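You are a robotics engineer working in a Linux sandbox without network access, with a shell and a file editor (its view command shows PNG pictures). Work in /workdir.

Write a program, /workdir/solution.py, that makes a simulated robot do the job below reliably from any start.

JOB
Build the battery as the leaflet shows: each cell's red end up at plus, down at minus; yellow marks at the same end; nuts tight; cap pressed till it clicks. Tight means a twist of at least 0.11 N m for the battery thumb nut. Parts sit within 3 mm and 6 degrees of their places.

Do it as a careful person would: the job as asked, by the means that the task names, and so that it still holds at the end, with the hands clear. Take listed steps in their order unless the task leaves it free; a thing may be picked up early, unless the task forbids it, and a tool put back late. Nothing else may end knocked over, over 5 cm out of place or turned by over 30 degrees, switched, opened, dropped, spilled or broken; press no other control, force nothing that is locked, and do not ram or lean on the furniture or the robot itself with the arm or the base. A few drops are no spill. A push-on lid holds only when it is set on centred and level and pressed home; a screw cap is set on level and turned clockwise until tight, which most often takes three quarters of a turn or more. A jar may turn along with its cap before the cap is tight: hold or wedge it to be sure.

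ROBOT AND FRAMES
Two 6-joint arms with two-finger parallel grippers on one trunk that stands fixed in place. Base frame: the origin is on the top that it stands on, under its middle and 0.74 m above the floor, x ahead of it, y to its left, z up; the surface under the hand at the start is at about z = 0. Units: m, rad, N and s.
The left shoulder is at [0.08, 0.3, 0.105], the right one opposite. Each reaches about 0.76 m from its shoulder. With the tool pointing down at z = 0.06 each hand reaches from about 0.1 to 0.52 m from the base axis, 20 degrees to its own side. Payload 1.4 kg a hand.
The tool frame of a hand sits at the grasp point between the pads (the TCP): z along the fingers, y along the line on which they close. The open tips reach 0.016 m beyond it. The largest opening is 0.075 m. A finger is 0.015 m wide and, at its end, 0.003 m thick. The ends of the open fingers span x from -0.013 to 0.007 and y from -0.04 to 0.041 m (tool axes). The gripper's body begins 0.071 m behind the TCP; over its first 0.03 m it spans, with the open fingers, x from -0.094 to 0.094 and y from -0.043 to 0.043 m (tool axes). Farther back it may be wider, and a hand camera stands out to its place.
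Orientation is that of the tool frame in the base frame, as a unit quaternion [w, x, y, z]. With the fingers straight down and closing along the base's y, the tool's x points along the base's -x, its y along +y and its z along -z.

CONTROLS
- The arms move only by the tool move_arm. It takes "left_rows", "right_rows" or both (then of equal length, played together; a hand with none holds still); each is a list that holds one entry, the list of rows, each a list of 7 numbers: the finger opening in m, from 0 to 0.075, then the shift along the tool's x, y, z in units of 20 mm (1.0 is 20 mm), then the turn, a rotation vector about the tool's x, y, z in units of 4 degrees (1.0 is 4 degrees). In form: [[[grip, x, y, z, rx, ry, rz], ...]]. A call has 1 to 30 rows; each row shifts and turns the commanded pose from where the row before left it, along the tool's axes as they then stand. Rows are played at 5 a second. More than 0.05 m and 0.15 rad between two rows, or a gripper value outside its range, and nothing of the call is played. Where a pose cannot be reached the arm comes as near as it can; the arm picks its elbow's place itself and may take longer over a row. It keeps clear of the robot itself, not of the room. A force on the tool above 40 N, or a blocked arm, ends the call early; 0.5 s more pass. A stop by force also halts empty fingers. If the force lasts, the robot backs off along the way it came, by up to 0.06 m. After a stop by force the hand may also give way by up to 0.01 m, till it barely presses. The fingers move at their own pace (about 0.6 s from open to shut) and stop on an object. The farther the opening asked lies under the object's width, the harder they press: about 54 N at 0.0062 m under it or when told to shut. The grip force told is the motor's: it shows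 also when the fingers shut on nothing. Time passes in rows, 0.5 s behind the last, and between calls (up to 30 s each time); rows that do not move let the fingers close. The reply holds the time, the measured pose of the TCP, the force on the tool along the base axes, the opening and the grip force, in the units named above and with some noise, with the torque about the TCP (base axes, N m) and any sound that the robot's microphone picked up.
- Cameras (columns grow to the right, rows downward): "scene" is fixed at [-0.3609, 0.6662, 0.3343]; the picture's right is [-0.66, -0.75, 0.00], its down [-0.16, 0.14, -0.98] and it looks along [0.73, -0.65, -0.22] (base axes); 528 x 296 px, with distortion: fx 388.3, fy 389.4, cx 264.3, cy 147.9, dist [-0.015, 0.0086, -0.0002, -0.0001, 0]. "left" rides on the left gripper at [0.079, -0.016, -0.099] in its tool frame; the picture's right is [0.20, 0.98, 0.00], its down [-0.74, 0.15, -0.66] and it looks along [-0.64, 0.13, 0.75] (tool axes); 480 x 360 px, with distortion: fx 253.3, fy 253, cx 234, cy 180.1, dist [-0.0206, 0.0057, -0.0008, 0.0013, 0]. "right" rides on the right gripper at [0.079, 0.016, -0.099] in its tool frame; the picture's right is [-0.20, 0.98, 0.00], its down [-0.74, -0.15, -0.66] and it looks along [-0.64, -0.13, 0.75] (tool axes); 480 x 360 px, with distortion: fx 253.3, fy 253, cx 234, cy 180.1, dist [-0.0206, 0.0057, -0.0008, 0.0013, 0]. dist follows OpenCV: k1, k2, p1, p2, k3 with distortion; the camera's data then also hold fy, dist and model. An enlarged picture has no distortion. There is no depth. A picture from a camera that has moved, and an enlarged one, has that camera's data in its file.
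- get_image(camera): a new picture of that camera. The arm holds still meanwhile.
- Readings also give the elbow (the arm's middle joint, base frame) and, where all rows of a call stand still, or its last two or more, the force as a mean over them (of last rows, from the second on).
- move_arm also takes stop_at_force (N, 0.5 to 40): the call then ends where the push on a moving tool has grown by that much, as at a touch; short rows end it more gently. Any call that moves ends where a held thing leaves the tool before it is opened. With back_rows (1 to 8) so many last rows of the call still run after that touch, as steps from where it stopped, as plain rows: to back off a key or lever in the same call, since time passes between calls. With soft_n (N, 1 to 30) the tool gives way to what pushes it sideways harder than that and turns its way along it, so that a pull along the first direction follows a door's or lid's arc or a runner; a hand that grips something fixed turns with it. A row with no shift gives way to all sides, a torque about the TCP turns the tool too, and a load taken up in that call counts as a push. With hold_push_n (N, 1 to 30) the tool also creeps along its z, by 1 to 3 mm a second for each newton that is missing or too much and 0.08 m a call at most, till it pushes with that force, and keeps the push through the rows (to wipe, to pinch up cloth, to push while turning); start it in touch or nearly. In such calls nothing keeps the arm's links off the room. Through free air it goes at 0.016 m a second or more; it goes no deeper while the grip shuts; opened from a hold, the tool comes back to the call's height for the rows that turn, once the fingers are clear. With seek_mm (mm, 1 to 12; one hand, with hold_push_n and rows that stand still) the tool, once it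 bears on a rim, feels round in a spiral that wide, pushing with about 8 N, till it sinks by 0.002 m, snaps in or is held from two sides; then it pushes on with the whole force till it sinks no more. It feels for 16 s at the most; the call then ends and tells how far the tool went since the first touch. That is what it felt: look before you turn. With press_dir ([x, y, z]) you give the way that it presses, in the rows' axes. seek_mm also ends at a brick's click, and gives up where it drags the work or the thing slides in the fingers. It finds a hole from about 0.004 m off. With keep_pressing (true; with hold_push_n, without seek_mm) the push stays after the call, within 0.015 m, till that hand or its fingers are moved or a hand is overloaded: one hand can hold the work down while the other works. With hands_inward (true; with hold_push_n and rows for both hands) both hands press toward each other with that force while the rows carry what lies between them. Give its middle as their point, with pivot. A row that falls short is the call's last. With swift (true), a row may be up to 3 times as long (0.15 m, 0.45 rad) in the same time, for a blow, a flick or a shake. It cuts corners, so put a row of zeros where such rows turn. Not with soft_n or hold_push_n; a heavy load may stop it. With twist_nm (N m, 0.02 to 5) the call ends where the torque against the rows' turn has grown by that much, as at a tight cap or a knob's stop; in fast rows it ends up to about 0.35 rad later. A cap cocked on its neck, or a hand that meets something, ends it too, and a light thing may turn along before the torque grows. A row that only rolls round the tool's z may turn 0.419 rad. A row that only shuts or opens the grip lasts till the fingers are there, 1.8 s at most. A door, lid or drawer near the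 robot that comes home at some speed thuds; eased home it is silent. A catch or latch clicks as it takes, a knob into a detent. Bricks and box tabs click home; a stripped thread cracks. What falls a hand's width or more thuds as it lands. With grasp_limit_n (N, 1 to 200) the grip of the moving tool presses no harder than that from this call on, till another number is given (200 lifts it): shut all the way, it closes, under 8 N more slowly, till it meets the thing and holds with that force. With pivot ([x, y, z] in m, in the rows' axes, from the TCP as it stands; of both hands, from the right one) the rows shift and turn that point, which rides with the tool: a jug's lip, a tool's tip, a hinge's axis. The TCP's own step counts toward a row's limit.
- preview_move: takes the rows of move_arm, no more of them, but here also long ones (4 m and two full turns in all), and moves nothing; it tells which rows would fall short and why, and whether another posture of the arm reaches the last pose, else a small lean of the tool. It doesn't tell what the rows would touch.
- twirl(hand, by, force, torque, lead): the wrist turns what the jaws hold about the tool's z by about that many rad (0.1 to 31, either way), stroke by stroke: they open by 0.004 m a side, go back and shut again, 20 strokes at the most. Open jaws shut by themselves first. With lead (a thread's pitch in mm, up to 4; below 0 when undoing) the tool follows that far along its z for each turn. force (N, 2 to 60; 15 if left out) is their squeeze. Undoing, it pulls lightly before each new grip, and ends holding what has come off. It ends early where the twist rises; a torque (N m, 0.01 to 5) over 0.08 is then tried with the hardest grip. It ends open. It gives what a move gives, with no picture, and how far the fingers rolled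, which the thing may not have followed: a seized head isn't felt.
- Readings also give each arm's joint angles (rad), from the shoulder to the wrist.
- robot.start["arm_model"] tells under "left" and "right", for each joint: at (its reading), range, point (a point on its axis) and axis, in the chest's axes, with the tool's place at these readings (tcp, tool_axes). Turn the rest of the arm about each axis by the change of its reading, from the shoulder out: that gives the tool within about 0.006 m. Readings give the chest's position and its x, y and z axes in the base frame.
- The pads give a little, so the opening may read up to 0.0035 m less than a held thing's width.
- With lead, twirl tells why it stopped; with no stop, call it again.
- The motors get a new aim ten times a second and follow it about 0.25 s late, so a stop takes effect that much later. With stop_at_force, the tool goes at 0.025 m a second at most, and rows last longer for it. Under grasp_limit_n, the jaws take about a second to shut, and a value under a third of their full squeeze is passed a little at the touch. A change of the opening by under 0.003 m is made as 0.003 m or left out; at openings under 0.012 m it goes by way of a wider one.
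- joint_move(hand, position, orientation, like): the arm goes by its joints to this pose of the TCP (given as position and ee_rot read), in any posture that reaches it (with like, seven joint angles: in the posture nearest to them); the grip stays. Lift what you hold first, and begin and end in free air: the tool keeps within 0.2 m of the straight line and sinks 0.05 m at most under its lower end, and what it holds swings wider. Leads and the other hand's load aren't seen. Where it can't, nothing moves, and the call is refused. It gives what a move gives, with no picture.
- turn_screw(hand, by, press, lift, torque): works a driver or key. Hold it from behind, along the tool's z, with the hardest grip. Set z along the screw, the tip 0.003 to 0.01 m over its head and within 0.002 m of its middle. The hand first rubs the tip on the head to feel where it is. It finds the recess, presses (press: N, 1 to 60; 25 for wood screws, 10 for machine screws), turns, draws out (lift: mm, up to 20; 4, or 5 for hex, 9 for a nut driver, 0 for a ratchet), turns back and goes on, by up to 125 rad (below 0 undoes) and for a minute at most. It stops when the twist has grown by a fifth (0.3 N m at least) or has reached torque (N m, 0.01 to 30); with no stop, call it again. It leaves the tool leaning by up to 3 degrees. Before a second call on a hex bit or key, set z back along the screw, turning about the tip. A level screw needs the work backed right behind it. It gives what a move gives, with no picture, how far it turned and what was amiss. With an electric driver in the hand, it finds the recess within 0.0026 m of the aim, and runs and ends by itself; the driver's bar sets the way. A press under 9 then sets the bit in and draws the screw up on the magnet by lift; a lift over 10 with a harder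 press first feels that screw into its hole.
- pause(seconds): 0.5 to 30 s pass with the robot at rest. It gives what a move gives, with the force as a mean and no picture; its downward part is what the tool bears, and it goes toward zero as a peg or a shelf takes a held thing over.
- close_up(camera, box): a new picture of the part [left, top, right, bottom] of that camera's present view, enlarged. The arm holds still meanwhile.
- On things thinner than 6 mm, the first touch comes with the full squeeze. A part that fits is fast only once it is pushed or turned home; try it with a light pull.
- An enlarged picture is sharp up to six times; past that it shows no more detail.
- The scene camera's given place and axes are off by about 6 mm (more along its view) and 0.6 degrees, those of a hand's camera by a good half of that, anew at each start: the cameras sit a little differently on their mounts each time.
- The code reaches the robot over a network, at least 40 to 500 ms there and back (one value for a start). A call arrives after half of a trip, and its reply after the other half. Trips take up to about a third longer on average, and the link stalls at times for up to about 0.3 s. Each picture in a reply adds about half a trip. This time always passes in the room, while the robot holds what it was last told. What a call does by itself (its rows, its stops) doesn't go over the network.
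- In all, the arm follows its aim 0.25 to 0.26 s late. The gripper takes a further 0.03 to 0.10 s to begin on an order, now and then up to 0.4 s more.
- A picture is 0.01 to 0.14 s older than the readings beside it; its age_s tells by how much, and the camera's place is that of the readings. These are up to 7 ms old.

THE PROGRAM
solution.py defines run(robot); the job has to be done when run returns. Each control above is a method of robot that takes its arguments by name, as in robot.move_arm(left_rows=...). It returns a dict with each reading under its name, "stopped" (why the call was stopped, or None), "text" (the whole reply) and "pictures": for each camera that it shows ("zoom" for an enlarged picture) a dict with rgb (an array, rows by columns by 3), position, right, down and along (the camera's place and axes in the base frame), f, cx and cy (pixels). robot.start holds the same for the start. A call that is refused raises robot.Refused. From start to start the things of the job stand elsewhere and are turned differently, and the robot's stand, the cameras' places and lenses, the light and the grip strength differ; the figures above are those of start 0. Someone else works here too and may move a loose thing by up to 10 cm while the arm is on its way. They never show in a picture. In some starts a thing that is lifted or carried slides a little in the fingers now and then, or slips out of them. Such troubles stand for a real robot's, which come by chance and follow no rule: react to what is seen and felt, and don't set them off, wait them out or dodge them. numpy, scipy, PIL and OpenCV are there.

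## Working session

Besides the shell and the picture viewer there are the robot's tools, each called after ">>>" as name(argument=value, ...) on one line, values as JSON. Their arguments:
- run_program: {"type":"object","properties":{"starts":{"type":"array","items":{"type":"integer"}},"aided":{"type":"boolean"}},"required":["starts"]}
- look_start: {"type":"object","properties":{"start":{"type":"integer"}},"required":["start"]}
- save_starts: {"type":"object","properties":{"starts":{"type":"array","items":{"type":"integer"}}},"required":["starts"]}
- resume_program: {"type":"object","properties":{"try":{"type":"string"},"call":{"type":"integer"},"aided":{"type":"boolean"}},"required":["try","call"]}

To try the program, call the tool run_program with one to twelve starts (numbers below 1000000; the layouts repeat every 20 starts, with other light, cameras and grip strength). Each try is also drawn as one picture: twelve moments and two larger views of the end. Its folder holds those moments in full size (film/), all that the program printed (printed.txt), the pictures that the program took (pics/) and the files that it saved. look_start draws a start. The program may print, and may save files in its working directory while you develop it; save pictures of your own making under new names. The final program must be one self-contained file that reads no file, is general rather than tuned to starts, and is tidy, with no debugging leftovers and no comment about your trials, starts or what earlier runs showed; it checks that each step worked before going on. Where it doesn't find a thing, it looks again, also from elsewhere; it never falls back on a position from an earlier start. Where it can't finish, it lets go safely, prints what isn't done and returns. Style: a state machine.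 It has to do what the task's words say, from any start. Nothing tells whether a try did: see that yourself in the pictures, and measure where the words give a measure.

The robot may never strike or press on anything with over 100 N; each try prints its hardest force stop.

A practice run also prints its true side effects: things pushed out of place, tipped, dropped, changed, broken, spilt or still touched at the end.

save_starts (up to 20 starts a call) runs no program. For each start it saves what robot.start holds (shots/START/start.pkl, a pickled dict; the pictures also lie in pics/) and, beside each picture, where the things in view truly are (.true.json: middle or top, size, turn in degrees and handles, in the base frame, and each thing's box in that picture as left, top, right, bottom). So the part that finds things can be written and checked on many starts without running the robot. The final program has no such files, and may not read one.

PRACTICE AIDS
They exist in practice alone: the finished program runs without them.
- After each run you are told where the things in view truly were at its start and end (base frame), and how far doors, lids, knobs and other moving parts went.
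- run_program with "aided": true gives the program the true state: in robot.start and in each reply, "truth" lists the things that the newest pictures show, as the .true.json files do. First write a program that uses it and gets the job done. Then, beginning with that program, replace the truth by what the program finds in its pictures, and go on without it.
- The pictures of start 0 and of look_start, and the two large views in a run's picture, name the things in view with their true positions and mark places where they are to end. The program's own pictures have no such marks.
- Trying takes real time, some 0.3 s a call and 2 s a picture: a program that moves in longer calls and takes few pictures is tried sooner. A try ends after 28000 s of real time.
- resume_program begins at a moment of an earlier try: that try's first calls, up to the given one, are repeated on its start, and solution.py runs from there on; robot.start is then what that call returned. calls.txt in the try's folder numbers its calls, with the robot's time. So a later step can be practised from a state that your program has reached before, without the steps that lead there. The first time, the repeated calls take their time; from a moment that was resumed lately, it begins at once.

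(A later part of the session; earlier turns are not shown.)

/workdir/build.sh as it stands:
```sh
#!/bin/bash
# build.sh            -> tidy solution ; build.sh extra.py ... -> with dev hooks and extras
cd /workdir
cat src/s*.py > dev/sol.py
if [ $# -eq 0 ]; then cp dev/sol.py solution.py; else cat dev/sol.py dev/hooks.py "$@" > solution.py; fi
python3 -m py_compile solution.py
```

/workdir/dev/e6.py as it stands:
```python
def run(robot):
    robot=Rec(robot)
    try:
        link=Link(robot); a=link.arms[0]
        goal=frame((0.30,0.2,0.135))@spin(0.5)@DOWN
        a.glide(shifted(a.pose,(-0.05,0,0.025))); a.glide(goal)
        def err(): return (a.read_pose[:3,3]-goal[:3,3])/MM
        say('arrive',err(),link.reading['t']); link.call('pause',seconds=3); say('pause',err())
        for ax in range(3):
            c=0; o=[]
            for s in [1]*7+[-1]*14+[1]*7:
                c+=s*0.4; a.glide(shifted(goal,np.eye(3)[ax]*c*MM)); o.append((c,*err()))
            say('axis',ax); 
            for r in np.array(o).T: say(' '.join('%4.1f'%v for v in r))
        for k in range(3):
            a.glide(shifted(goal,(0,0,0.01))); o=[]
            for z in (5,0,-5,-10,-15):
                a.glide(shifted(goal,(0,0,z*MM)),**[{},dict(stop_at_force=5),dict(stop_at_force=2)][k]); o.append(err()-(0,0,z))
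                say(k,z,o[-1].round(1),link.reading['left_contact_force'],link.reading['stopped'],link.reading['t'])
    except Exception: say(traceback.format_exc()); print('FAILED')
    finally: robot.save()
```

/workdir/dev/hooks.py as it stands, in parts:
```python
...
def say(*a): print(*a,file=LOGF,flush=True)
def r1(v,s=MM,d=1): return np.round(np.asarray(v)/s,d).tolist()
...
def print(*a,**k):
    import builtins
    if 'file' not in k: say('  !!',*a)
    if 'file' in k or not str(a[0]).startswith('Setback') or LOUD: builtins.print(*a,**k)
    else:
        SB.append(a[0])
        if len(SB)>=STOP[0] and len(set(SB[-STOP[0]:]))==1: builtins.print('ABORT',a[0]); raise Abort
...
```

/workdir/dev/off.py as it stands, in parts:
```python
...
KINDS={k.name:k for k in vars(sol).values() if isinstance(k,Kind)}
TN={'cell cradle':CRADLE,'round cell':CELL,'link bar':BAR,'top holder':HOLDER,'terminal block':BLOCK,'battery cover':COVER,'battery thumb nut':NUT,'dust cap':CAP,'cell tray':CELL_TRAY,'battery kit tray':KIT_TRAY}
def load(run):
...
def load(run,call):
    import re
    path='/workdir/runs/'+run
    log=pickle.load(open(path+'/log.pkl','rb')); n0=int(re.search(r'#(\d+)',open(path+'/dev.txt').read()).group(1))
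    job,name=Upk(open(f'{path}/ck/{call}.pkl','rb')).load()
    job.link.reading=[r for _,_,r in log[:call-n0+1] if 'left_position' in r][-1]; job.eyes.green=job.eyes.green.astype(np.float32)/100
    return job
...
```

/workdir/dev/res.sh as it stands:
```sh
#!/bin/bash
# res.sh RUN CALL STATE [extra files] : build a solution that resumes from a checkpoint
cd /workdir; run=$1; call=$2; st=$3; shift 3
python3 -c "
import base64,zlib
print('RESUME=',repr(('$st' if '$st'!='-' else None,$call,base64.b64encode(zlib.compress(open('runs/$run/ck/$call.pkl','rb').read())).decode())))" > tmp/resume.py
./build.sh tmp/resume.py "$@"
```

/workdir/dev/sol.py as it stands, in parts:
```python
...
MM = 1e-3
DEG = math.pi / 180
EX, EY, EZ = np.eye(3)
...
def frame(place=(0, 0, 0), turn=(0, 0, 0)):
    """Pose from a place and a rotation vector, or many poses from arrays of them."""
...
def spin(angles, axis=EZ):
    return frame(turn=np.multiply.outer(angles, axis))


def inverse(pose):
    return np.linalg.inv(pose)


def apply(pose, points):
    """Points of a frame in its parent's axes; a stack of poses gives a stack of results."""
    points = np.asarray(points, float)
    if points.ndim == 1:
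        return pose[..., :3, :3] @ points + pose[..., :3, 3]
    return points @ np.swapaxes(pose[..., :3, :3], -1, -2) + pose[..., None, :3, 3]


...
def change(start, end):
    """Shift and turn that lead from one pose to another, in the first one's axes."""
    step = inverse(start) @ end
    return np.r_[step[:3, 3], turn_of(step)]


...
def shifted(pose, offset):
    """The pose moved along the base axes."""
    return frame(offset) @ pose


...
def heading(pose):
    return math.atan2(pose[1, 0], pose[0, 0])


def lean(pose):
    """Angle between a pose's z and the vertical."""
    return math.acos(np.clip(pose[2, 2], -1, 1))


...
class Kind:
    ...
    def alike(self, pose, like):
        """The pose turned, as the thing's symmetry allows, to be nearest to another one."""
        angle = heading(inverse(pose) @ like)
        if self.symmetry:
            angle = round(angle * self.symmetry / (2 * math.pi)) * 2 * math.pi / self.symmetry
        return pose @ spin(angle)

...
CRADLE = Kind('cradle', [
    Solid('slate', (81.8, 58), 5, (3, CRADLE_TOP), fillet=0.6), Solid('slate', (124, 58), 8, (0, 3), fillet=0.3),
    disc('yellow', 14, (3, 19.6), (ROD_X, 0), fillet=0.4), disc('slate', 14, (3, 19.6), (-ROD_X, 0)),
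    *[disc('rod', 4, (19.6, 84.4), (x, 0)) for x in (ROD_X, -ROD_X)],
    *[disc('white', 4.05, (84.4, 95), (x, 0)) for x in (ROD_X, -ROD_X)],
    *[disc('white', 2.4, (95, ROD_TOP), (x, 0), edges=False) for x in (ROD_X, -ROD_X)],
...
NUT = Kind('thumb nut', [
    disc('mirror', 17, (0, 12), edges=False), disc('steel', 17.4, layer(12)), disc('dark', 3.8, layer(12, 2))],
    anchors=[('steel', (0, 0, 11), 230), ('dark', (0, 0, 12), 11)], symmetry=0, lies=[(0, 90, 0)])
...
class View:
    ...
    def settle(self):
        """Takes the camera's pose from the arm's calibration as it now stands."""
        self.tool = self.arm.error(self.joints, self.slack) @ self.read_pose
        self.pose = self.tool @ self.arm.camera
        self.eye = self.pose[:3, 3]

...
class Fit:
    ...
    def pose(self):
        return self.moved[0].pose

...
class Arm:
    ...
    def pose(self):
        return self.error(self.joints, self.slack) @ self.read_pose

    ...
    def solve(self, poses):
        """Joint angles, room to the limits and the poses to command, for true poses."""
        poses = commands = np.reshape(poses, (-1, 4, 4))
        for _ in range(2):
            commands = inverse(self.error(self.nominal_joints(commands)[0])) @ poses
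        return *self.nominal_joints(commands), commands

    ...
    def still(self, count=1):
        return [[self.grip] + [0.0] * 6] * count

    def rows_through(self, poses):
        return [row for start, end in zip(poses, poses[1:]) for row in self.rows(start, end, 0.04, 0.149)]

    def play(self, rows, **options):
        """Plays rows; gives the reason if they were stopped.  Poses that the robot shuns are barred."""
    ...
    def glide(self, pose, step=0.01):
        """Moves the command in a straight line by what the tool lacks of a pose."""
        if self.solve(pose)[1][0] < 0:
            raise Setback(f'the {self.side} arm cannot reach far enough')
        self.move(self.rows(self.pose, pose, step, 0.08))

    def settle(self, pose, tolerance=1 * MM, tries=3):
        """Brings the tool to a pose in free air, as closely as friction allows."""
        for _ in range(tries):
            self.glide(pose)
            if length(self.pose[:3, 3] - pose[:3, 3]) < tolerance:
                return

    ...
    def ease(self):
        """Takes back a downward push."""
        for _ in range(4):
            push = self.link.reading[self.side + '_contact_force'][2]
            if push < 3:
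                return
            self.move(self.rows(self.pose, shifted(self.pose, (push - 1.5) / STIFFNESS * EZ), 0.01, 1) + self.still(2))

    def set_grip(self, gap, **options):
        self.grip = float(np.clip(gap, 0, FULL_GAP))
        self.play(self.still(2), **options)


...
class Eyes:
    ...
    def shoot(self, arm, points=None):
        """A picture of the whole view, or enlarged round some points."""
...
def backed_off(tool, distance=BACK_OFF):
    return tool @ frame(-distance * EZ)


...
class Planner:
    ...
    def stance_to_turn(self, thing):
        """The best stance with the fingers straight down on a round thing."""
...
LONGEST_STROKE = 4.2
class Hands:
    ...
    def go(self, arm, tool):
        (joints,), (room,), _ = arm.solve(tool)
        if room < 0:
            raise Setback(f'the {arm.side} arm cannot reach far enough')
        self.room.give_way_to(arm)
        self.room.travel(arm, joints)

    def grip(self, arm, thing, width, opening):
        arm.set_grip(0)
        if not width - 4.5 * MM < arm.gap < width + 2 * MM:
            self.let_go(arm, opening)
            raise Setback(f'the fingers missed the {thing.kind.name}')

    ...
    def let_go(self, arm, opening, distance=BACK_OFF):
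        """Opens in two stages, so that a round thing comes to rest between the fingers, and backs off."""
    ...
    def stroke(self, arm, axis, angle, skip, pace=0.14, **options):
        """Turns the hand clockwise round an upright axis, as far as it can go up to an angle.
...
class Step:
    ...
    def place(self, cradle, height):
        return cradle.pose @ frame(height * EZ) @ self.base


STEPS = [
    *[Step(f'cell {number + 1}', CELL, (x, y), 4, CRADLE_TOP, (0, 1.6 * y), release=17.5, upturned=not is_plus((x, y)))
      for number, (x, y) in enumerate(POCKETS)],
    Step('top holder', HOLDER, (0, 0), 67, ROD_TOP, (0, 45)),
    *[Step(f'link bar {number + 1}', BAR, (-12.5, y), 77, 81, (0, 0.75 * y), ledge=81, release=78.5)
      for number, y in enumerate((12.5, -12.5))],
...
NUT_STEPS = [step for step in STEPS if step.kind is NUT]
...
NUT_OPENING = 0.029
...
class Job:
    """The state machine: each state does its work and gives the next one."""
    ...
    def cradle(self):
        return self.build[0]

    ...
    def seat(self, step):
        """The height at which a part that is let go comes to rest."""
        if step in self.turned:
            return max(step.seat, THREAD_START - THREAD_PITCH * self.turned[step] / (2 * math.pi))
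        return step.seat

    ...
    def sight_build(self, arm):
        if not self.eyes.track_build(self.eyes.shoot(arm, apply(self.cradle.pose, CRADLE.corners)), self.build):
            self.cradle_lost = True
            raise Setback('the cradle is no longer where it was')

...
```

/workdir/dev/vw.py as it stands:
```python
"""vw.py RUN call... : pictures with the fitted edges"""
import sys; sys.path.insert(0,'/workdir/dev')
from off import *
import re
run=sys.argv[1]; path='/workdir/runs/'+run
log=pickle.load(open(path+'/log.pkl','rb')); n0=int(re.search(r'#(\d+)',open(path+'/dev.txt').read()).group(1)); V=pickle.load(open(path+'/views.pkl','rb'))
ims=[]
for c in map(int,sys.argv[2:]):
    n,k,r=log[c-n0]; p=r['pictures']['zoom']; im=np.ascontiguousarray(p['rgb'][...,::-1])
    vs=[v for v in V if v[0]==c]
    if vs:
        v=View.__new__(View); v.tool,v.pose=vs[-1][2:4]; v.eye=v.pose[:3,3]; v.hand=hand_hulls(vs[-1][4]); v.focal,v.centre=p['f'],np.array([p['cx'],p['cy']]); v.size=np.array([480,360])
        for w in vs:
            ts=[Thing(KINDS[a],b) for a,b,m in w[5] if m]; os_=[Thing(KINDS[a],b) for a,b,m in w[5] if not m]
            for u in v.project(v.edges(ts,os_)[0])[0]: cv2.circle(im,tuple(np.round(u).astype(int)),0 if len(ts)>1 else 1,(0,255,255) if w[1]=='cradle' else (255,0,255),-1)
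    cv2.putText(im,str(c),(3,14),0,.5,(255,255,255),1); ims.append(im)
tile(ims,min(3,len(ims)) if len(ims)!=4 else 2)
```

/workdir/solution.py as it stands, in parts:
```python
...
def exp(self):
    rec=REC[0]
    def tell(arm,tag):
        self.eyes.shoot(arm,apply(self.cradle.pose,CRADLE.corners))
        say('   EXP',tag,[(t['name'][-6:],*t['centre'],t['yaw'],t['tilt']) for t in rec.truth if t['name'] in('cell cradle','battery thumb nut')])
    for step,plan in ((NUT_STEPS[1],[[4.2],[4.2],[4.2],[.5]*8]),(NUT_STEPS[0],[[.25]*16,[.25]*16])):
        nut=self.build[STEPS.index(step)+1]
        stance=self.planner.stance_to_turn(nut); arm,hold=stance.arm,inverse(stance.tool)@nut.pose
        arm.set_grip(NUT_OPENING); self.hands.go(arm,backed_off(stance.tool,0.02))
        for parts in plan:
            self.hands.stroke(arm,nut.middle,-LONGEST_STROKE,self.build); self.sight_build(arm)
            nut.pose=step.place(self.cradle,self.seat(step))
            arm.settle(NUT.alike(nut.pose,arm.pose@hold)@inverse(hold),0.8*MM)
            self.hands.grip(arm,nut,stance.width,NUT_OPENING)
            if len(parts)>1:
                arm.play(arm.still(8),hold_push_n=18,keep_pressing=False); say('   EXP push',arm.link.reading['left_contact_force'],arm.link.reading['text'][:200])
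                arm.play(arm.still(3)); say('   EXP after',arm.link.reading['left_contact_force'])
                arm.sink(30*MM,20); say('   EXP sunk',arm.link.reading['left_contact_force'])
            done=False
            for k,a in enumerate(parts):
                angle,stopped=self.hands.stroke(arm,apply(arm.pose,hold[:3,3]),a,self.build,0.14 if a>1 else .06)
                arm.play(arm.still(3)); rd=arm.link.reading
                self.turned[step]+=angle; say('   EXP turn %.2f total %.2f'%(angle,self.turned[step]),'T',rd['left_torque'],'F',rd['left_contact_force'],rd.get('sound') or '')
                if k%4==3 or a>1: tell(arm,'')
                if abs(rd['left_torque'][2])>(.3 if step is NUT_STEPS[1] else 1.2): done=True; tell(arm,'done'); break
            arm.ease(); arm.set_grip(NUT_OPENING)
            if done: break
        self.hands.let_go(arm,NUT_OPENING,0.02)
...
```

```bash
cd /workdir && grep "EXP\|Error\|rror:\|!!" runs/026_start0/dev.txt | cut -c1-260
```

```text
   EXP turn 4.19 total 29.18 T [0.01, -0.13, 0.03] F [-0.1, 0.0, -0.3] 
   EXP  [('cradle', 0.315, 0.117, 0.048, -70.0, 0), ('mb nut', 0.333, 0.068, 0.098, 41.0, 0), ('mb nut', 0.297, 0.166, 0.097, 65.0, 0)]
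   EXP turn 4.19 total 33.36 T [-0.1, -0.09, 0.06] F [-0.6, 0.4, 0.9] 
   EXP  [('cradle', 0.315, 0.117, 0.048, -71.0, 0), ('mb nut', 0.332, 0.068, 0.098, 40.0, 0), ('mb nut', 0.298, 0.166, 0.097, -175.0, 0)]
   EXP turn 4.19 total 37.55 T [0.16, 0.14, 0.08] F [1.0, -1.2, -0.5] 
   EXP  [('cradle', 0.316, 0.118, 0.048, -72.0, 0), ('mb nut', 0.332, 0.068, 0.098, 39.0, 0), ('mb nut', 0.3, 0.167, 0.096, -58.0, 0)]
   EXP push [0.6, 2.4, 16.4] t: 1586.1
   EXP after [0.2, 3.7, 17.2]
   EXP sunk [-2.7, 7.3, 28.9]
   EXP turn 0.49 total 38.05 T [0.32, 0.51, -0.01] F [-1.6, 5.9, 27.3] 
   EXP turn 0.49 total 38.54 T [0.28, 0.24, 0.1] F [1.2, 5.0, 26.0] 
   EXP turn 0.50 total 39.04 T [0.28, 0.14, 0.03] F [0.4, 2.6, 26.4] 
   EXP turn 0.51 total 39.55 T [0.08, -0.07, 0.08] F [-0.5, 0.6, 26.3] 
   EXP  [('cradle', 0.316, 0.117, 0.048, -72.0, 0), ('mb nut', 0.332, 0.068, 0.098, 39.0, 0), ('mb nut', 0.3, 0.167, 0.096, -158.0, 0)]
   EXP turn 0.50 total 40.05 T [-0.02, -0.02, 0.03] F [0.1, -1.6, 26.1] 
   EXP turn 0.51 total 40.55 T [-0.08, 0.33, 0.07] F [-1.3, -4.5, 26.3] 
   EXP turn 0.49 total 41.05 T [-0.07, 0.3, 0.15] F [-4.5, -3.9, 25.2] 
   EXP turn 0.49 total 41.53 T [0.03, 0.32, 0.26] F [-6.5, -2.9, 25.6] 
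   EXP  [('cradle', 0.315, 0.118, 0.048, -75.0, 0), ('mb nut', 0.328, 0.068, 0.098, 37.0, 0), ('mb nut', 0.301, 0.168, 0.096, 90.0, 0)]
   EXP push [2.1, 0.4, 14.1] t: 1649.6
   EXP after [1.0, 0.7, 14.3]
   EXP sunk [-1.7, 4.3, 21.7]
   EXP turn 0.23 total 25.22 T [0.32, 0.45, 0.06] F [-3.6, 6.3, 20.4] 
   EXP turn 0.25 total 25.47 T [0.38, 0.38, 0.07] F [-1.5, 5.1, 20.0] 
   EXP turn 0.25 total 25.72 T [0.31, 0.23, 0.07] F [0.0, 3.4, 18.4] 
   EXP turn 0.25 total 25.97 T [0.21, 0.16, 0.07] F [-0.7, 3.7, 19.9] 
   EXP  [('cradle', 0.315, 0.117, 0.048, -76.0, 0), ('mb nut', 0.328, 0.066, 0.098, -22.0, 0), ('mb nut', 0.302, 0.167, 0.096, 89.0, 0)]
   EXP turn 0.25 total 26.22 T [0.2, 0.17, 0.07] F [0.9, 3.4, 19.2] 
   EXP turn 0.25 total 26.47 T [0.18, 0.0, 0.08] F [0.1, 2.7, 18.2] 
   EXP turn 0.25 total 26.71 T [0.14, -0.07, 0.11] F [-0.6, 1.3, 18.0] 
   EXP turn 0.25 total 26.97 T [0.01, -0.03, 0.05] F [0.1, 0.8, 18.0] 
   EXP  [('cradle', 0.315, 0.117, 0.048, -76.0, 0), ('mb nut', 0.328, 0.066, 0.097, -79.0, 0), ('mb nut', 0.302, 0.167, 0.096, 89.0, 0)]
   EXP turn 0.26 total 27.22 T [0.02, 0.07, 0.08] F [1.0, -1.3, 19.6] 
   EXP turn 0.25 total 27.47 T [0.0, -0.09, 0.07] F [-0.2, -0.9, 18.8] 
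   EXP turn 0.25 total 27.73 T [-0.07, 0.0, 0.08] F [-1.1, -1.2, 18.1] 
   EXP turn 0.25 total 27.98 T [-0.06, 0.21, 0.13] F [-0.3, -2.0, 19.9] 
   EXP  [('cradle', 0.315, 0.117, 0.048, -76.0, 0), ('mb nut', 0.328, 0.067, 0.097, -137.0, 0), ('mb nut', 0.303, 0.167, 0.096, 89.0, 0)]
   EXP turn 0.25 total 28.23 T [0.0, 0.24, 0.15] F [-2.5, -2.2, 20.7] 
   EXP turn 0.25 total 28.48 T [0.01, 0.3, 0.17] F [-3.6, -2.3, 19.6] 
   EXP turn 0.25 total 28.72 T [0.08, 0.23, 0.09] F [-3.8, -0.3, 18.9] 
   EXP turn 0.25 total 28.97 T [-0.04, 0.31, 0.1] F [-5.4, -0.3, 19.0] 
   EXP  [('cradle', 0.316, 0.117, 0.048, -76.0, 0), ('mb nut', 0.329, 0.067, 0.097, 166.0, 0), ('mb nut', 0.303, 0.168, 0.096, 89.0, 0)]
   EXP push [2.1, 1.0, 15.0] t: 1722.0
   EXP after [1.9, 0.6, 13.1]
   EXP sunk [1.8, 4.9, 22.4]
   EXP turn 0.24 total 29.21 T [0.4, 0.37, 0.07] F [-1.5, 5.5, 20.2] 
   EXP turn 0.25 total 29.45 T [0.47, 0.36, 0.04] F [0.4, 5.1, 20.5] 
   EXP turn 0.24 total 29.70 T [0.51, 0.33, 0.02] F [-0.3, 3.9, 20.0] 
   EXP turn 0.25 total 29.95 T [0.52, 0.15, 0.1] F [0.9, 4.1, 19.7] 
   EXP  [('cradle', 0.317, 0.113, 0.048, -80.0, 0), ('mb nut', 0.326, 0.062, 0.097, 110.0, 0), ('mb nut', 0.307, 0.164, 0.096, 90.0, 0)]
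   EXP turn 0.25 total 30.20 T [0.25, 0.01, 0.08] F [0.3, 3.2, 19.1] 
   EXP turn 0.25 total 30.45 T [0.22, -0.22, 0.08] F [-1.3, 2.9, 18.4] 
   EXP turn 0.25 total 30.70 T [0.18, 0.01, 0.07] F [2.1, 0.1, 19.7] 
   EXP turn 0.25 total 30.96 T [-0.13, 0.07, 0.09] F [0.2, 1.3, 19.1] 
   EXP  [('cradle', 0.317, 0.113, 0.048, -80.0, 0), ('mb nut', 0.326, 0.062, 0.097, 52.0, 0), ('mb nut', 0.307, 0.164, 0.096, 90.0, 0)]
   EXP turn 0.25 total 31.21 T [-0.16, 0.15, 0.11] F [2.3, -0.7, 20.2] 
   EXP turn 0.25 total 31.46 T [-0.28, 0.27, 0.07] F [1.2, 0.3, 19.2] 
   EXP turn 0.25 total 31.71 T [-0.25, 0.33, 0.13] F [1.0, 0.1, 19.7] 
   EXP turn 0.25 total 31.96 T [-0.22, 0.6, 0.14] F [0.3, -0.2, 20.0] 
   EXP  [('cradle', 0.317, 0.113, 0.048, -80.0, 0), ('mb nut', 0.325, 0.062, 0.097, -5.0, 0), ('mb nut', 0.308, 0.164, 0.096, 89.0, 0)]
   EXP turn 0.24 total 32.20 T [-0.14, 0.57, 0.1] F [0.7, 0.7, 19.4] 
   EXP turn 0.26 total 32.46 T [-0.02, 0.66, 0.08] F [-0.8, -0.1, 19.9] 
   EXP turn 0.25 total 32.71 T [0.07, 0.46, 0.13] F [-3.3, 1.8, 19.4] 
   EXP turn 0.26 total 32.97 T [0.31, 0.5, 0.18] F [-3.8, 0.4, 20.3] 
   EXP  [('cradle', 0.317, 0.113, 0.048, -80.0, 0), ('mb nut', 0.326, 0.062, 0.097, -63.0, 0), ('mb nut', 0.308, 0.164, 0.096, 89.0, 0)]
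```

```bash
cd /workdir && cat > dev/x3.py <<'E'
def exp(self):
    rec=REC[0]
    def tell(arm,tag):
        self.eyes.shoot(arm,apply(self.cradle.pose,CRADLE.corners))
        c=[t for t in rec.truth if t['name']=='cell cradle']; n=[t for t in rec.truth if t['name']=='battery thumb nut']
        say('   EXP',tag,[(*t['centre'][:2],t['yaw']) for t in c],[(t['centre'][1],t['centre'][2],(t['yaw']-c[0]['yaw'])%360 if c else t['yaw']) for t in n],[(t['centre'][2],t['tilt']) for t in rec.truth if 'cover' in t['name']])
    for step in NUT_STEPS[::-1]:
        nut=self.build[STEPS.index(step)+1]
        stance=self.planner.stance_to_turn(nut); arm,hold=stance.arm,inverse(stance.tool)@nut.pose
        arm.set_grip(NUT_OPENING); self.hands.go(arm,backed_off(stance.tool,0.02))
        for k in range(7):
            self.hands.stroke(arm,nut.middle,-LONGEST_STROKE,self.build); self.sight_build(arm)
            nut.pose=step.place(self.cradle,self.seat(step))
            arm.settle(NUT.alike(nut.pose,arm.pose@hold)@inverse(hold),0.8*MM)
            self.hands.grip(arm,nut,stance.width,NUT_OPENING)
            arm.play(arm.still(8),hold_push_n=25)
            for j in range(2):
                angle,stopped=self.hands.stroke(arm,apply(arm.pose,hold[:3,3]),2.05,self.build,0.1,twist_nm=.15)
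                rd=arm.link.reading
                self.turned[step]+=angle; say('   EXP turn %.2f total %.2f'%(angle,self.turned[step]),'T',rd['left_torque'][2],'F',rd['left_contact_force'],(stopped or '')[:18])
                if stopped: break
            tell(arm,'')
            if stopped and step is NUT_STEPS[0]:
                arm.play(arm.still(8),hold_push_n=30)
                for j in range(10):
                    angle,_=self.hands.stroke(arm,apply(arm.pose,hold[:3,3]),.1,self.build,0.05); arm.play(arm.still(3)); rd=arm.link.reading
                    say('   EXP more %.2f'%angle,'T',rd['left_torque'][2],'F',rd['left_contact_force'],rd.get('sound') or ''); 
                    if j%2: tell(arm,'')
            arm.ease(); arm.set_grip(NUT_OPENING)
            if stopped: break
        self.hands.let_go(arm,NUT_OPENING,0.02); tell(arm,'end')
Job.exp=exp
E
dev/res.sh 024_start0 1084 exp dev/x3.py
```

```text
(no output)
```

>>> resume_program(try="024_start0", call=1084, aided=true)

```text
start 0: the program ran to its end; ended at 1966 s after 269 calls; force stops 0; side effects: none; picture: runs/027_start0/film.png
truly, at the start (base frame, m): round cell middle [0.218, 0.432, 0.039], turned 145.0 degrees; round cell middle [0.281, 0.441, 0.039], turned -111.0 degrees; round cell middle [0.256, 0.359, 0.039], turned -85.0 degrees; round cell middle [0.316, 0.364, 0.039], turned -85.0 degrees; round cell middle [0.275, 0.324, 0.039], turned 21.0 degrees; round cell middle [0.369, 0.241, 0.035], turned -107.0 degrees; link bar middle [0.122, -0.119, 0.005], turned -138.0 degrees; link bar middle [0.183, -0.02, 0.005], turned -99.0 degrees; top holder middle [0.272, -0.08, 0.011], turned -90.0 degrees; terminal block middle [0.322, -0.178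, 0.015], turned -90.0 degrees; battery cover middle [0.362, -0.08, 0.009], turned -90.0 degrees; battery thumb nut middle [0.38, -0.178, 0.01], turned -90.0 degrees; battery thumb nut middle [0.38, -0.226, 0.01], turned -90.0 degrees; dust cap middle [0.216, -0.063, 0.011], turned 70.0 degrees; cell tray middle [0.278, 0.361, 0.01], turned -85.0 degrees; battery kit tray middle [0.304, -0.13, 0.005], turned -90.0 degrees
truly, at the end (base frame, m): cell cradle middle [0.196, 0.316, 0.048], turned -38.0 degrees; round cell middle [0.223, 0.311, 0.039], turned 15.0 degrees; round cell middle [0.168, 0.321, 0.039], turned -62.0 degrees; round cell middle [0.184, 0.341, 0.039], turned 99.0 degrees; round cell middle [0.203, 0.326, 0.039], turned -87.0 degrees; top holder middle [0.195, 0.316, 0.074], turned -38.0 degrees; terminal block middle [0.214, 0.303, 0.088], turned -38.0 degrees; battery cover middle [0.195, 0.316, 0.086], turned -38.0 degrees; battery thumb nut middle [0.237, 0.284, 0.097], turned -25.0 degrees; battery thumb nut middle [0.155, 0.348, 0.096], turned 97.0 degrees; dust cap middle [0.216, -0.067, 0.011], turned 71.0 degrees; battery kit tray middle [0.305, -0.133, 0.005], turned -89.0 degrees; cell tray middle [0.338, 0.397, 0.01], turned -61.0 degrees; battery leaflet middle [0.563, 0.082, 0.133], turned -84.0 degrees
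ABORT Setback: the cradle was not found again.
10 setbacks
```

```bash
cd /workdir && grep "EXP\|Error\|rror:\|!!" runs/027_start0/dev.txt | cut -c7-200
```

```text
 turn 2.04 total 27.03 T 0.11 F [-0.1, 0.5, 19.1] 
 turn 2.05 total 29.08 T 0.11 F [-6.8, -1.3, 18.9] 
  [(0.315, 0.117, -70.0)] [(0.068, 0.098, 112.0), (0.165, 0.097, 152.0)] [(0.086, 0)]
 turn 2.04 total 31.12 T 0.05 F [-0.6, 0.8, 17.3] 
 turn 2.04 total 33.16 T 0.14 F [-6.3, 0.4, 17.4] 
  [(0.315, 0.116, -70.0)] [(0.068, 0.098, 112.0), (0.165, 0.097, 286.0)] [(0.086, 0)]
etback: the fingers missed the thumb nut.
etback: the cradle is no longer where it was.
etback: the cradle is no longer where it was.
etback: the cradle was not found again.
etback: the cradle is no longer where it was.
etback: the cradle was not found again.
etback: the cradle was not found again.
etback: the cradle was not found again.
etback: the cradle was not found again.
etback: the cradle was not found again.
```

```bash
cd /workdir && grep -n -m1 -B8 -A3 "missed" runs/027_start0/dev.txt | cut -c1-200; python3 - <<'E'
import pickle
log=pickle.load(open('/workdir/runs/027_start0/log.pkl','rb'))
for i,(n,k,r) in enumerate(log[:50],1084):
    if i>1100 and 'left_position' in r: print(i,n,len(k.get('left_rows',[[]])[0]),r['left_position'],r['left_finger_gap'],r['left_grip_force'],r['left_contact_force'],r['left_joint angles'][-1],r.get('stopped'))
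E
```

```text
8-   #1101 refit cradle 0.94 n115 [0.8, -1.9, 1.3] [-0.9, 0.3, 0.1] wide
9-   #1106 move_arm {'hold_push_n': 25} {}
10-   stroke 2.04 T 0.05 
11-   EXP turn 2.04 total 31.12 T 0.05 F [-0.6, 0.8, 17.3] 
12-   stroke 2.04 T 0.14 
13-   EXP turn 2.04 total 33.16 T 0.14 F [-6.3, 0.4, 17.4] 
14-   EXP  [(0.315, 0.116, -70.0)] [(0.068, 0.098, 112.0), (0.165, 0.097, 286.0)] [(0.086, 0)]
15-   #1114 refit cradle 0.73 n148 [-9.0, -0.5, 0.4] [-0.3, -1.3, -0.1] wide
16:  !! Setback: the fingers missed the thumb nut.
17-recover #1123 t1587 r100 
18-choose_part #1123 t1587 r100 dust cap
19-tighten #1123 t1587 r100 
1102 move_arm 1 [0.2936, 0.1593, 0.1082] 0.0292 0.2 [-2.3, 1.4, -2.9] 1.963 None
1103 move_arm 1 [0.2976, 0.1601, 0.1117] 0.0292 0.0 [0.4, -0.6, -0.5] 1.958 None
1104 move_arm 1 [0.2976, 0.1603, 0.1127] 0.0292 0.2 [3.2, -0.4, 1.6] 1.958 None
1105 move_arm 2 [0.2984, 0.1608, 0.1128] 0.0166 53.8 [1.4, -0.8, -0.1] 1.957 None
1106 move_arm 8 [0.2981, 0.1605, 0.11] 0.0163 54.3 [-2.0, 4.9, 21.0] 1.953 None
1107 move_arm 21 [0.2948, 0.161, 0.1082] 0.0163 53.7 [-0.6, 0.8, 17.3] 0.063 None
1108 move_arm 21 [0.2978, 0.1614, 0.1111] 0.0163 53.7 [-6.3, 0.4, 17.4] -1.738 None
1110 move_arm 4 [0.2994, 0.1615, 0.1119] 0.0163 53.8 [-4.1, 1.7, 7.1] -1.749 None
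1111 move_arm 3 [0.2994, 0.1616, 0.1121] 0.0163 53.7 [-4.2, 3.3, 2.9] -1.749 None
1112 move_arm 2 [0.2995, 0.1619, 0.1132] 0.0292 0.3 [-0.2, -0.4, 0.0] -1.745 None
1113 move_arm 30 [0.3148, 0.1503, 0.1116] 0.0289 0.1 [3.9, 2.3, 4.2] 1.899 None
1115 move_arm 3 [0.2894, 0.1454, 0.1134] 0.0289 0.1 [4.3, -1.4, 4.7] 1.991 None
1116 move_arm 2 [0.286, 0.1573, 0.1121] 0.0292 0.0 [-1.0, 0.6, 0.8] 1.988 None
1117 move_arm 1 [0.2874, 0.1593, 0.112] 0.0292 0.0 [4.5, -2.1, 5.3] 1.976 None
1118 move_arm 2 [0.2871, 0.1632, 0.1121] 0.0 39.6 [1.7, -2.0, 3.1] 1.972 None
1119 move_arm 3 [0.287, 0.1636, 0.112] 0.0 40.5 [2.3, -1.5, 2.6] 1.969 None
1120 move_arm 2 [0.2849, 0.1648, 0.1118] 0.0289 0.1 [2.6, -1.6, 2.8] 1.97 None
1121 move_arm 3 [0.2847, 0.1649, 0.1117] 0.0289 0.0 [1.2, -1.2, 4.1] 1.97 None
1122 move_arm 3 [0.2672, 0.1741, 0.1319] 0.0289 0.0 [-3.5, 2.4, -4.3] 1.969 None
1123 move_arm 3 [0.2831, 0.1661, 0.1402] 0.0289 0.1 [-3.7, 2.6, -3.1] 1.965 None
1124 move_arm 2 [0.2832, 0.1662, 0.1403] 0.0289 0.0 [-0.7, -0.2, -1.3] 1.965 None
1125 move_arm 8 [0.2881, 0.1591, 0.1324] 0.0289 0.0 [1.8, -1.2, 1.0] 1.056 None
1126 move_arm 7 [0.2893, 0.1587, 0.1337] 0.0289 0.0 [1.8, 0.0, 0.7] 2.002 None
1128 move_arm 7 [0.2606, 0.0948, 0.1449] 0.0289 0.1 [0.7, -1.3, 1.3] 1.581 None
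1130 move_arm 8 [0.4247, 0.114, 0.1903] 0.0289 0.0 [-1.8, 0.5, -0.2] 1.939 None
1133 move_arm 10 [0.2615, 0.1244, 0.1326] 0.0289 0.0 [-1.6, 2.5, -2.3] 1.066 None
```

```bash
cd /workdir && python3 - <<'E'
import pickle,numpy as np
np.set_printoptions(precision=2,suppress=True,linewidth=200)
log=pickle.load(open('/workdir/runs/027_start0/log.pkl','rb'))
for i in (1100,1113):
    n,k,r=log[i-1084]; R=np.array(k['left_rows'][0]); print(i,R.shape,R[::6,1:]*[20,20,20,4,4,4]); print(r['left_position'],log[i-1085][2]['left_position'],r['t']-log[i-1085][2]['t'],r['left_joint angles'],log[i-1085][2]['left_joint angles']); print([l for l in r['text'].split('\n') if not l.startswith(('left','right','chest','t:'))])
for i in (1101,1114):
    n,k,r=log[i-1084]; print(r['left_position'],r['pictures']['zoom'].get('age_s'),[(t['centre'],t['yaw']) for t in r['truth'] if 'cradle' in t['name']])
E
sed -n 1,8p runs/027_start0/dev.txt | cut -c1-150; python3 dev/vw.py 027_start0 1088 1101 1114
```

```text
1100 (30, 7) [[-0.   -0.32  0.18  0.27 -0.39 -7.74]
 [ 0.14 -0.29  0.19  0.27 -0.36 -7.75]
 [ 0.11 -0.17  0.13  0.24 -0.36 -7.76]
 [-0.02 -0.16  0.03  0.23 -0.39 -7.76]
 [-0.05 -0.3  -0.11  0.26 -0.4  -7.76]]
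[0.3, 0.1635, 0.1083] [0.298, 0.1609, 0.1093] 6.7000000000000455 [0.377, -0.141, 0.0, 2.032, 1.157, 1.581, 1.957] [0.721, -0.023, 0.0, 1.922, 1.253, 1.63, -1.756]
[]
1113 (30, 7) [[-0.23 -0.62  0.19  0.8  -0.19 -7.7 ]
 [-0.05 -0.61  0.22  0.81 -0.16 -7.71]
 [-0.05 -0.48  0.16  0.78 -0.15 -7.72]
 [-0.19 -0.45  0.05  0.77 -0.18 -7.73]
 [-0.24 -0.6  -0.12  0.79 -0.2  -7.74]]
[0.3148, 0.1503, 0.1116] [0.2995, 0.1619, 0.1132] 6.7999999999999545 [0.335, -0.103, 0.0, 2.011, 1.098, 1.475, 1.899] [0.754, -0.063, 0.0, 1.962, 1.215, 1.695, -1.745]
[]
   #1088 refit cradle 0.99 n119 [-0.7, 0.6, 0.5] [-0.0, 0.3, -2.0] 
   #1091 move_arm {'hold_push_n': 25} {}
   stroke 2.04 T 0.11 
   EXP turn 2.04 total 27.03 T 0.11 F [-0.1, 0.5, 19.1] 
   stroke 2.05 T 0.11 
   EXP turn 2.05 total 29.08 T 0.11 F [-6.8, -1.3, 18.9] 
   EXP  [(0.315, 0.117, -70.0)] [(0.068, 0.098, 112.0), (0.165, 0.097, 152.0)] [(0.086, 0)]
   #1101 refit cradle 0.94 n115 [0.8, -1.9, 1.3] [-0.9, 0.3, 0.1] wideTraceback (most recent call last):
  File "<stdin>", line 7, in <module>
KeyError: 'left_position'
Traceback (most recent call last):
  File "/workdir/dev/vw.py", line 9, in <module>
    n,k,r=log[c-n0]; p=r['pictures']['zoom']; im=np.ascontiguousarray(p['rgb'][...,::-1])
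                       ~~~~~~~~~~~~~^^^^^^^^
KeyError: 'zoom'
```

View /workdir/tmp/a.png

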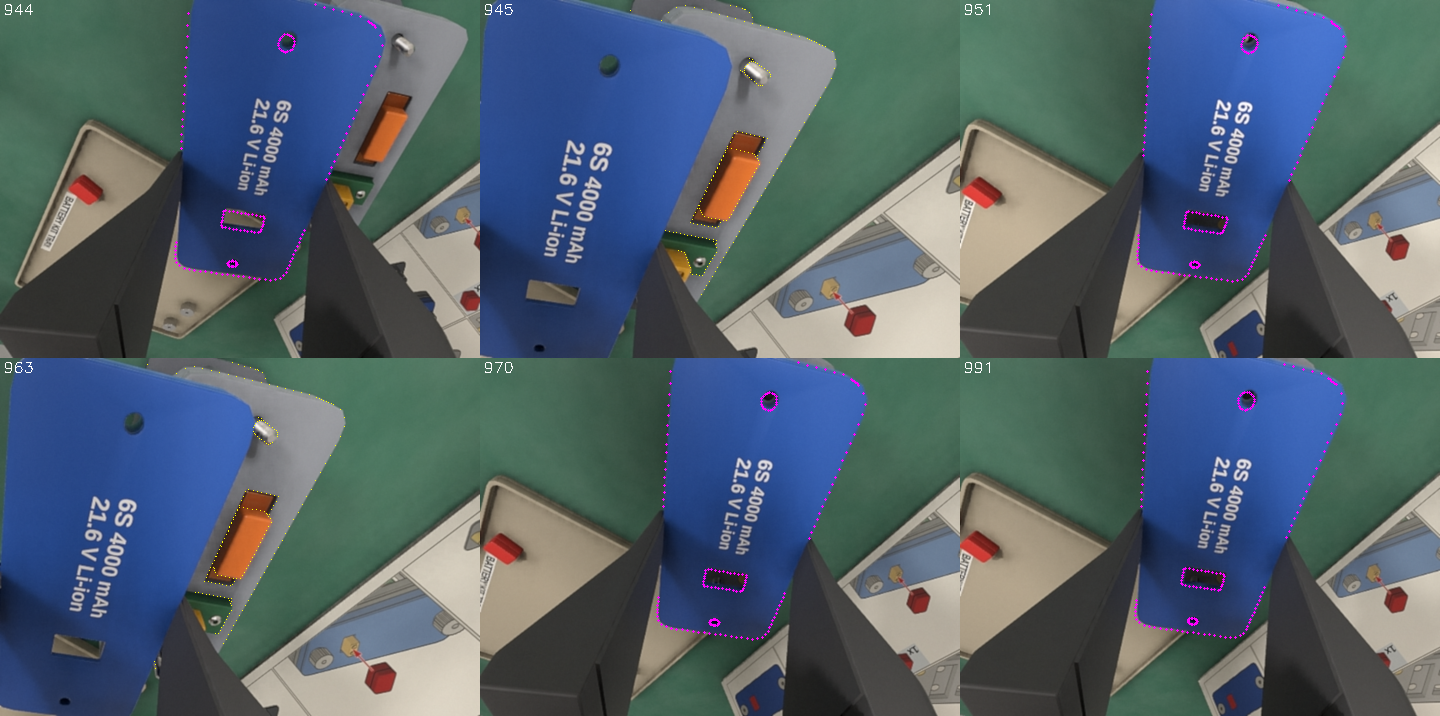

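```bash
cd /workdir && cat > dev/x3.py <<'E'
STOP[0]=1
def exp(self):
    rec=REC[0]
    def tell(arm,tag):
        self.eyes.shoot(arm,apply(self.cradle.pose,CRADLE.corners))
        c=[t for t in rec.truth if t['name']=='cell cradle']; n=[t for t in rec.truth if t['name']=='battery thumb nut']
        say('   EXP',tag,[(*t['centre'][:2],t['yaw'],t['tilt']) for t in c],[(t['centre'][2],(t['yaw']-c[0]['yaw'])%360 if c else t['yaw']) for t in sorted(n,key=lambda t:t['centre'][1])],'lean %.1f'%(180-lean(arm.pose)/DEG))
    for step in NUT_STEPS[::-1]:
        nut=self.build[STEPS.index(step)+1]
        stance=self.planner.stance_to_turn(nut); arm,hold=stance.arm,inverse(stance.tool)@nut.pose
        arm.set_grip(NUT_OPENING); self.hands.go(arm,backed_off(stance.tool,0.02))
        for k in range(7):
            self.hands.stroke(arm,nut.middle,-LONGEST_STROKE,self.build); self.sight_build(arm)
            nut.pose=step.place(self.cradle,self.seat(step))
            arm.settle(NUT.alike(nut.pose,arm.pose@hold)@inverse(hold),0.8*MM)
            self.hands.grip(arm,nut,stance.width,NUT_OPENING)
            start=arm.pose; axis=apply(start,hold[:3,3])
            rows=arm.rows_through(arm.solve(frame(axis)@spin(-np.linspace(0,4.0,41))@frame(-axis)@start)[2])
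            arm.glide(shifted(start,-.018*EZ),.005); say('   EXP pushed',arm.link.reading['left_contact_force'],r1(change(start,arm.pose)[:3]),r1(change(start,arm.pose)[3:],DEG))
            for j in range(2):
                before=arm.pose
                stopped=arm.play(rows[20*j:20*j+20],twist_nm=.1); angle=1-heading(spin(1.)@arm.pose@inverse(before))
                rd=arm.link.reading
                self.turned[step]+=angle; say('   EXP turn %.2f total %.2f'%(angle,self.turned[step]),'T',rd['left_torque'][2],'F',rd['left_contact_force'],(stopped or '')[:18])
                if stopped: break
            tell(arm,'')
            if stopped:
                arm.play(arm.still(3)); say('   EXP rest',arm.link.reading['left_torque'][2],arm.link.reading['left_contact_force'])
                start=arm.pose; arm.glide(shifted(start,-.025*EZ),.005)
                for j in range(8):
                    arm.play([[0,0,0,0,0,0,.05/4/DEG]]*2+arm.still(3)); rd=arm.link.reading
                    say('   EXP more %.2f'%-heading(arm.pose@inverse(start)),'T',rd['left_torque'][2],'F',rd['left_contact_force'],rd.get('sound') or ''); 
                    if j%2: tell(arm,'')
                arm.glide(shifted(arm.pose,.025*EZ))
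            else: arm.glide(shifted(arm.pose,.018*EZ))
            arm.set_grip(NUT_OPENING)
            if stopped: break
        self.hands.let_go(arm,NUT_OPENING,0.02); tell(arm,'end')
Job.exp=exp
E
dev/res.sh 024_start0 1084 exp dev/x3.py
```

```text
(no output)
```

>>> resume_program(try="024_start0", call=1084, aided=true)

```text
start 0: the program ran to its end; ended at 1658 s after 77 calls; force stops 0; side effects: none; picture: runs/028_start0/film.png
truly, at the start (base frame, m): round cell middle [0.218, 0.432, 0.039], turned 145.0 degrees; round cell middle [0.281, 0.441, 0.039], turned -111.0 degrees; round cell middle [0.256, 0.359, 0.039], turned -85.0 degrees; round cell middle [0.316, 0.364, 0.039], turned -85.0 degrees; round cell middle [0.275, 0.324, 0.039], turned 21.0 degrees; round cell middle [0.369, 0.241, 0.035], turned -107.0 degrees; link bar middle [0.122, -0.119, 0.005], turned -138.0 degrees; link bar middle [0.183, -0.02, 0.005], turned -99.0 degrees; top holder middle [0.272, -0.08, 0.011], turned -90.0 degrees; terminal block middle [0.322, -0.178, 0.015], turned -90.0 degrees; battery cover middle [0.362, -0.08, 0.009], turned -90.0 degrees; battery thumb nut middle [0.38, -0.178, 0.01], turned -90.0 degrees; battery thumb nut middle [0.38, -0.226, 0.01], turned -90.0 degrees; dust cap middle [0.216, -0.063, 0.011], turned 70.0 degrees; cell tray middle [0.278, 0.361, 0.01], turned -85.0 degrees; battery kit tray middle [0.304, -0.13, 0.005], turned -90.0 degrees
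truly, at the end (base frame, m): cell cradle middle [0.288, 0.107, 0.048], turned -99.0 degrees; round cell middle [0.297, 0.08, 0.039], turned -49.0 degrees; round cell middle [0.304, 0.13, 0.039], turned 38.0 degrees; round cell middle [0.3, 0.105, 0.039], turned -149.0 degrees; top holder middle [0.287, 0.107, 0.074], turned -99.0 degrees; terminal block middle [0.285, 0.086, 0.088], turned -99.0 degrees; battery cover middle [0.288, 0.107, 0.086], turned -99.0 degrees; battery thumb nut middle [0.28, 0.055, 0.098], turned 13.0 degrees; battery thumb nut middle [0.296, 0.158, 0.096], turned 73.0 degrees; dust cap middle [0.216, -0.067, 0.011], turned 71.0 degrees; battery leaflet middle [0.563, 0.082, 0.133], turned -84.0 degrees; battery kit tray middle [0.305, -0.133, 0.005], turned -89.0 degrees; cell tray middle [0.278, 0.361, 0.01], turned -85.0 degrees
ABORT Setback: the cradle is no longer where it was.
1 setbacks
```

```bash
cd /workdir && grep "EXP\|Error\|rror:\|!!" runs/028_start0/dev.txt | cut -c7-200 | tr -d ' '
```

```text
pushed[-1.0,0.7,12.0][-0.4,-0.5,1.2][0.7,0.7,-0.2]
turn1.99total26.98T0.07F[-2.1,1.2,8.9]
turn2.00total28.98T0.1F[0.5,-1.9,13.1]
[(0.314,0.117,-70.0,0)][(0.098,112.0),(0.097,156.0)]lean1.6
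pushed[1.0,1.3,13.3][0.2,0.4,1.2][1.2,0.8,-0.1]
turn1.99total30.97T-0.04F[3.7,-0.7,10.7]
turn2.00total32.97T0.11F[-1.6,0.2,13.8]
[(0.314,0.116,-70.0,0)][(0.098,112.0),(0.097,288.0)]lean1.9
pushed[-0.2,1.7,13.8][-0.1,-0.3,1.0][0.8,0.5,0.0]
turn2.00total34.97T0.08F[-0.6,1.5,6.5]
turn1.99total36.96T0.06F[-2.3,-1.3,11.6]
[(0.314,0.116,-69.0,0)][(0.098,111.0),(0.097,66.0)]lean1.2
pushed[2.1,0.0,13.5][0.2,0.0,1.1][1.3,0.7,-0.0]
turn1.99total38.95T0.09F[-5.1,1.2,8.0]
turn1.99total40.94T0.15F[-0.7,-1.7,12.5]
[(0.314,0.116,-70.0,0)][(0.098,112.0),(0.096,198.0)]lean1.7
pushed[1.0,-0.1,12.8][-0.5,0.4,1.4][1.2,1.3,0.2]
turn0.29total41.24T-0.03F[0.9,-0.5,0.2]stoppedinrow4(
[(0.314,0.116,-70.0,0)][(0.098,112.0),(0.096,187.0)]lean2.5
rest0.01[0.1,0.4,1.2]
more0.08T0.13F[-1.7,3.2,16.2]
more0.17T0.16F[-0.8,2.5,16.7]
[(0.314,0.115,-70.0,0)][(0.098,112.0),(0.096,179.0)]lean4.5
more0.26T0.19F[-2.1,4.0,15.1]
more0.37T0.11F[0.5,2.5,14.8]
[(0.309,0.111,-76.0,0)][(0.098,112.0),(0.096,173.0)]lean4.9
more0.47T0.11F[0.3,1.6,14.4]
more0.57T0.08F[0.2,1.0,14.6]
[(0.298,0.106,-87.0,1)][(0.099,111.0),(0.096,172.0)]lean5.3
more0.67T0.09F[-0.2,0.5,14.2]
more0.77T0.06F[-0.5,-0.3,15.0]
[(0.288,0.103,-98.0,1)][(0.1,111.0),(0.096,172.0)]lean5.8
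end[(0.288,0.107,-99.0,0)][(0.098,112.0),(0.096,172.0)]lean2.5
etback:thecradleisnolongerwhereitwas.
```

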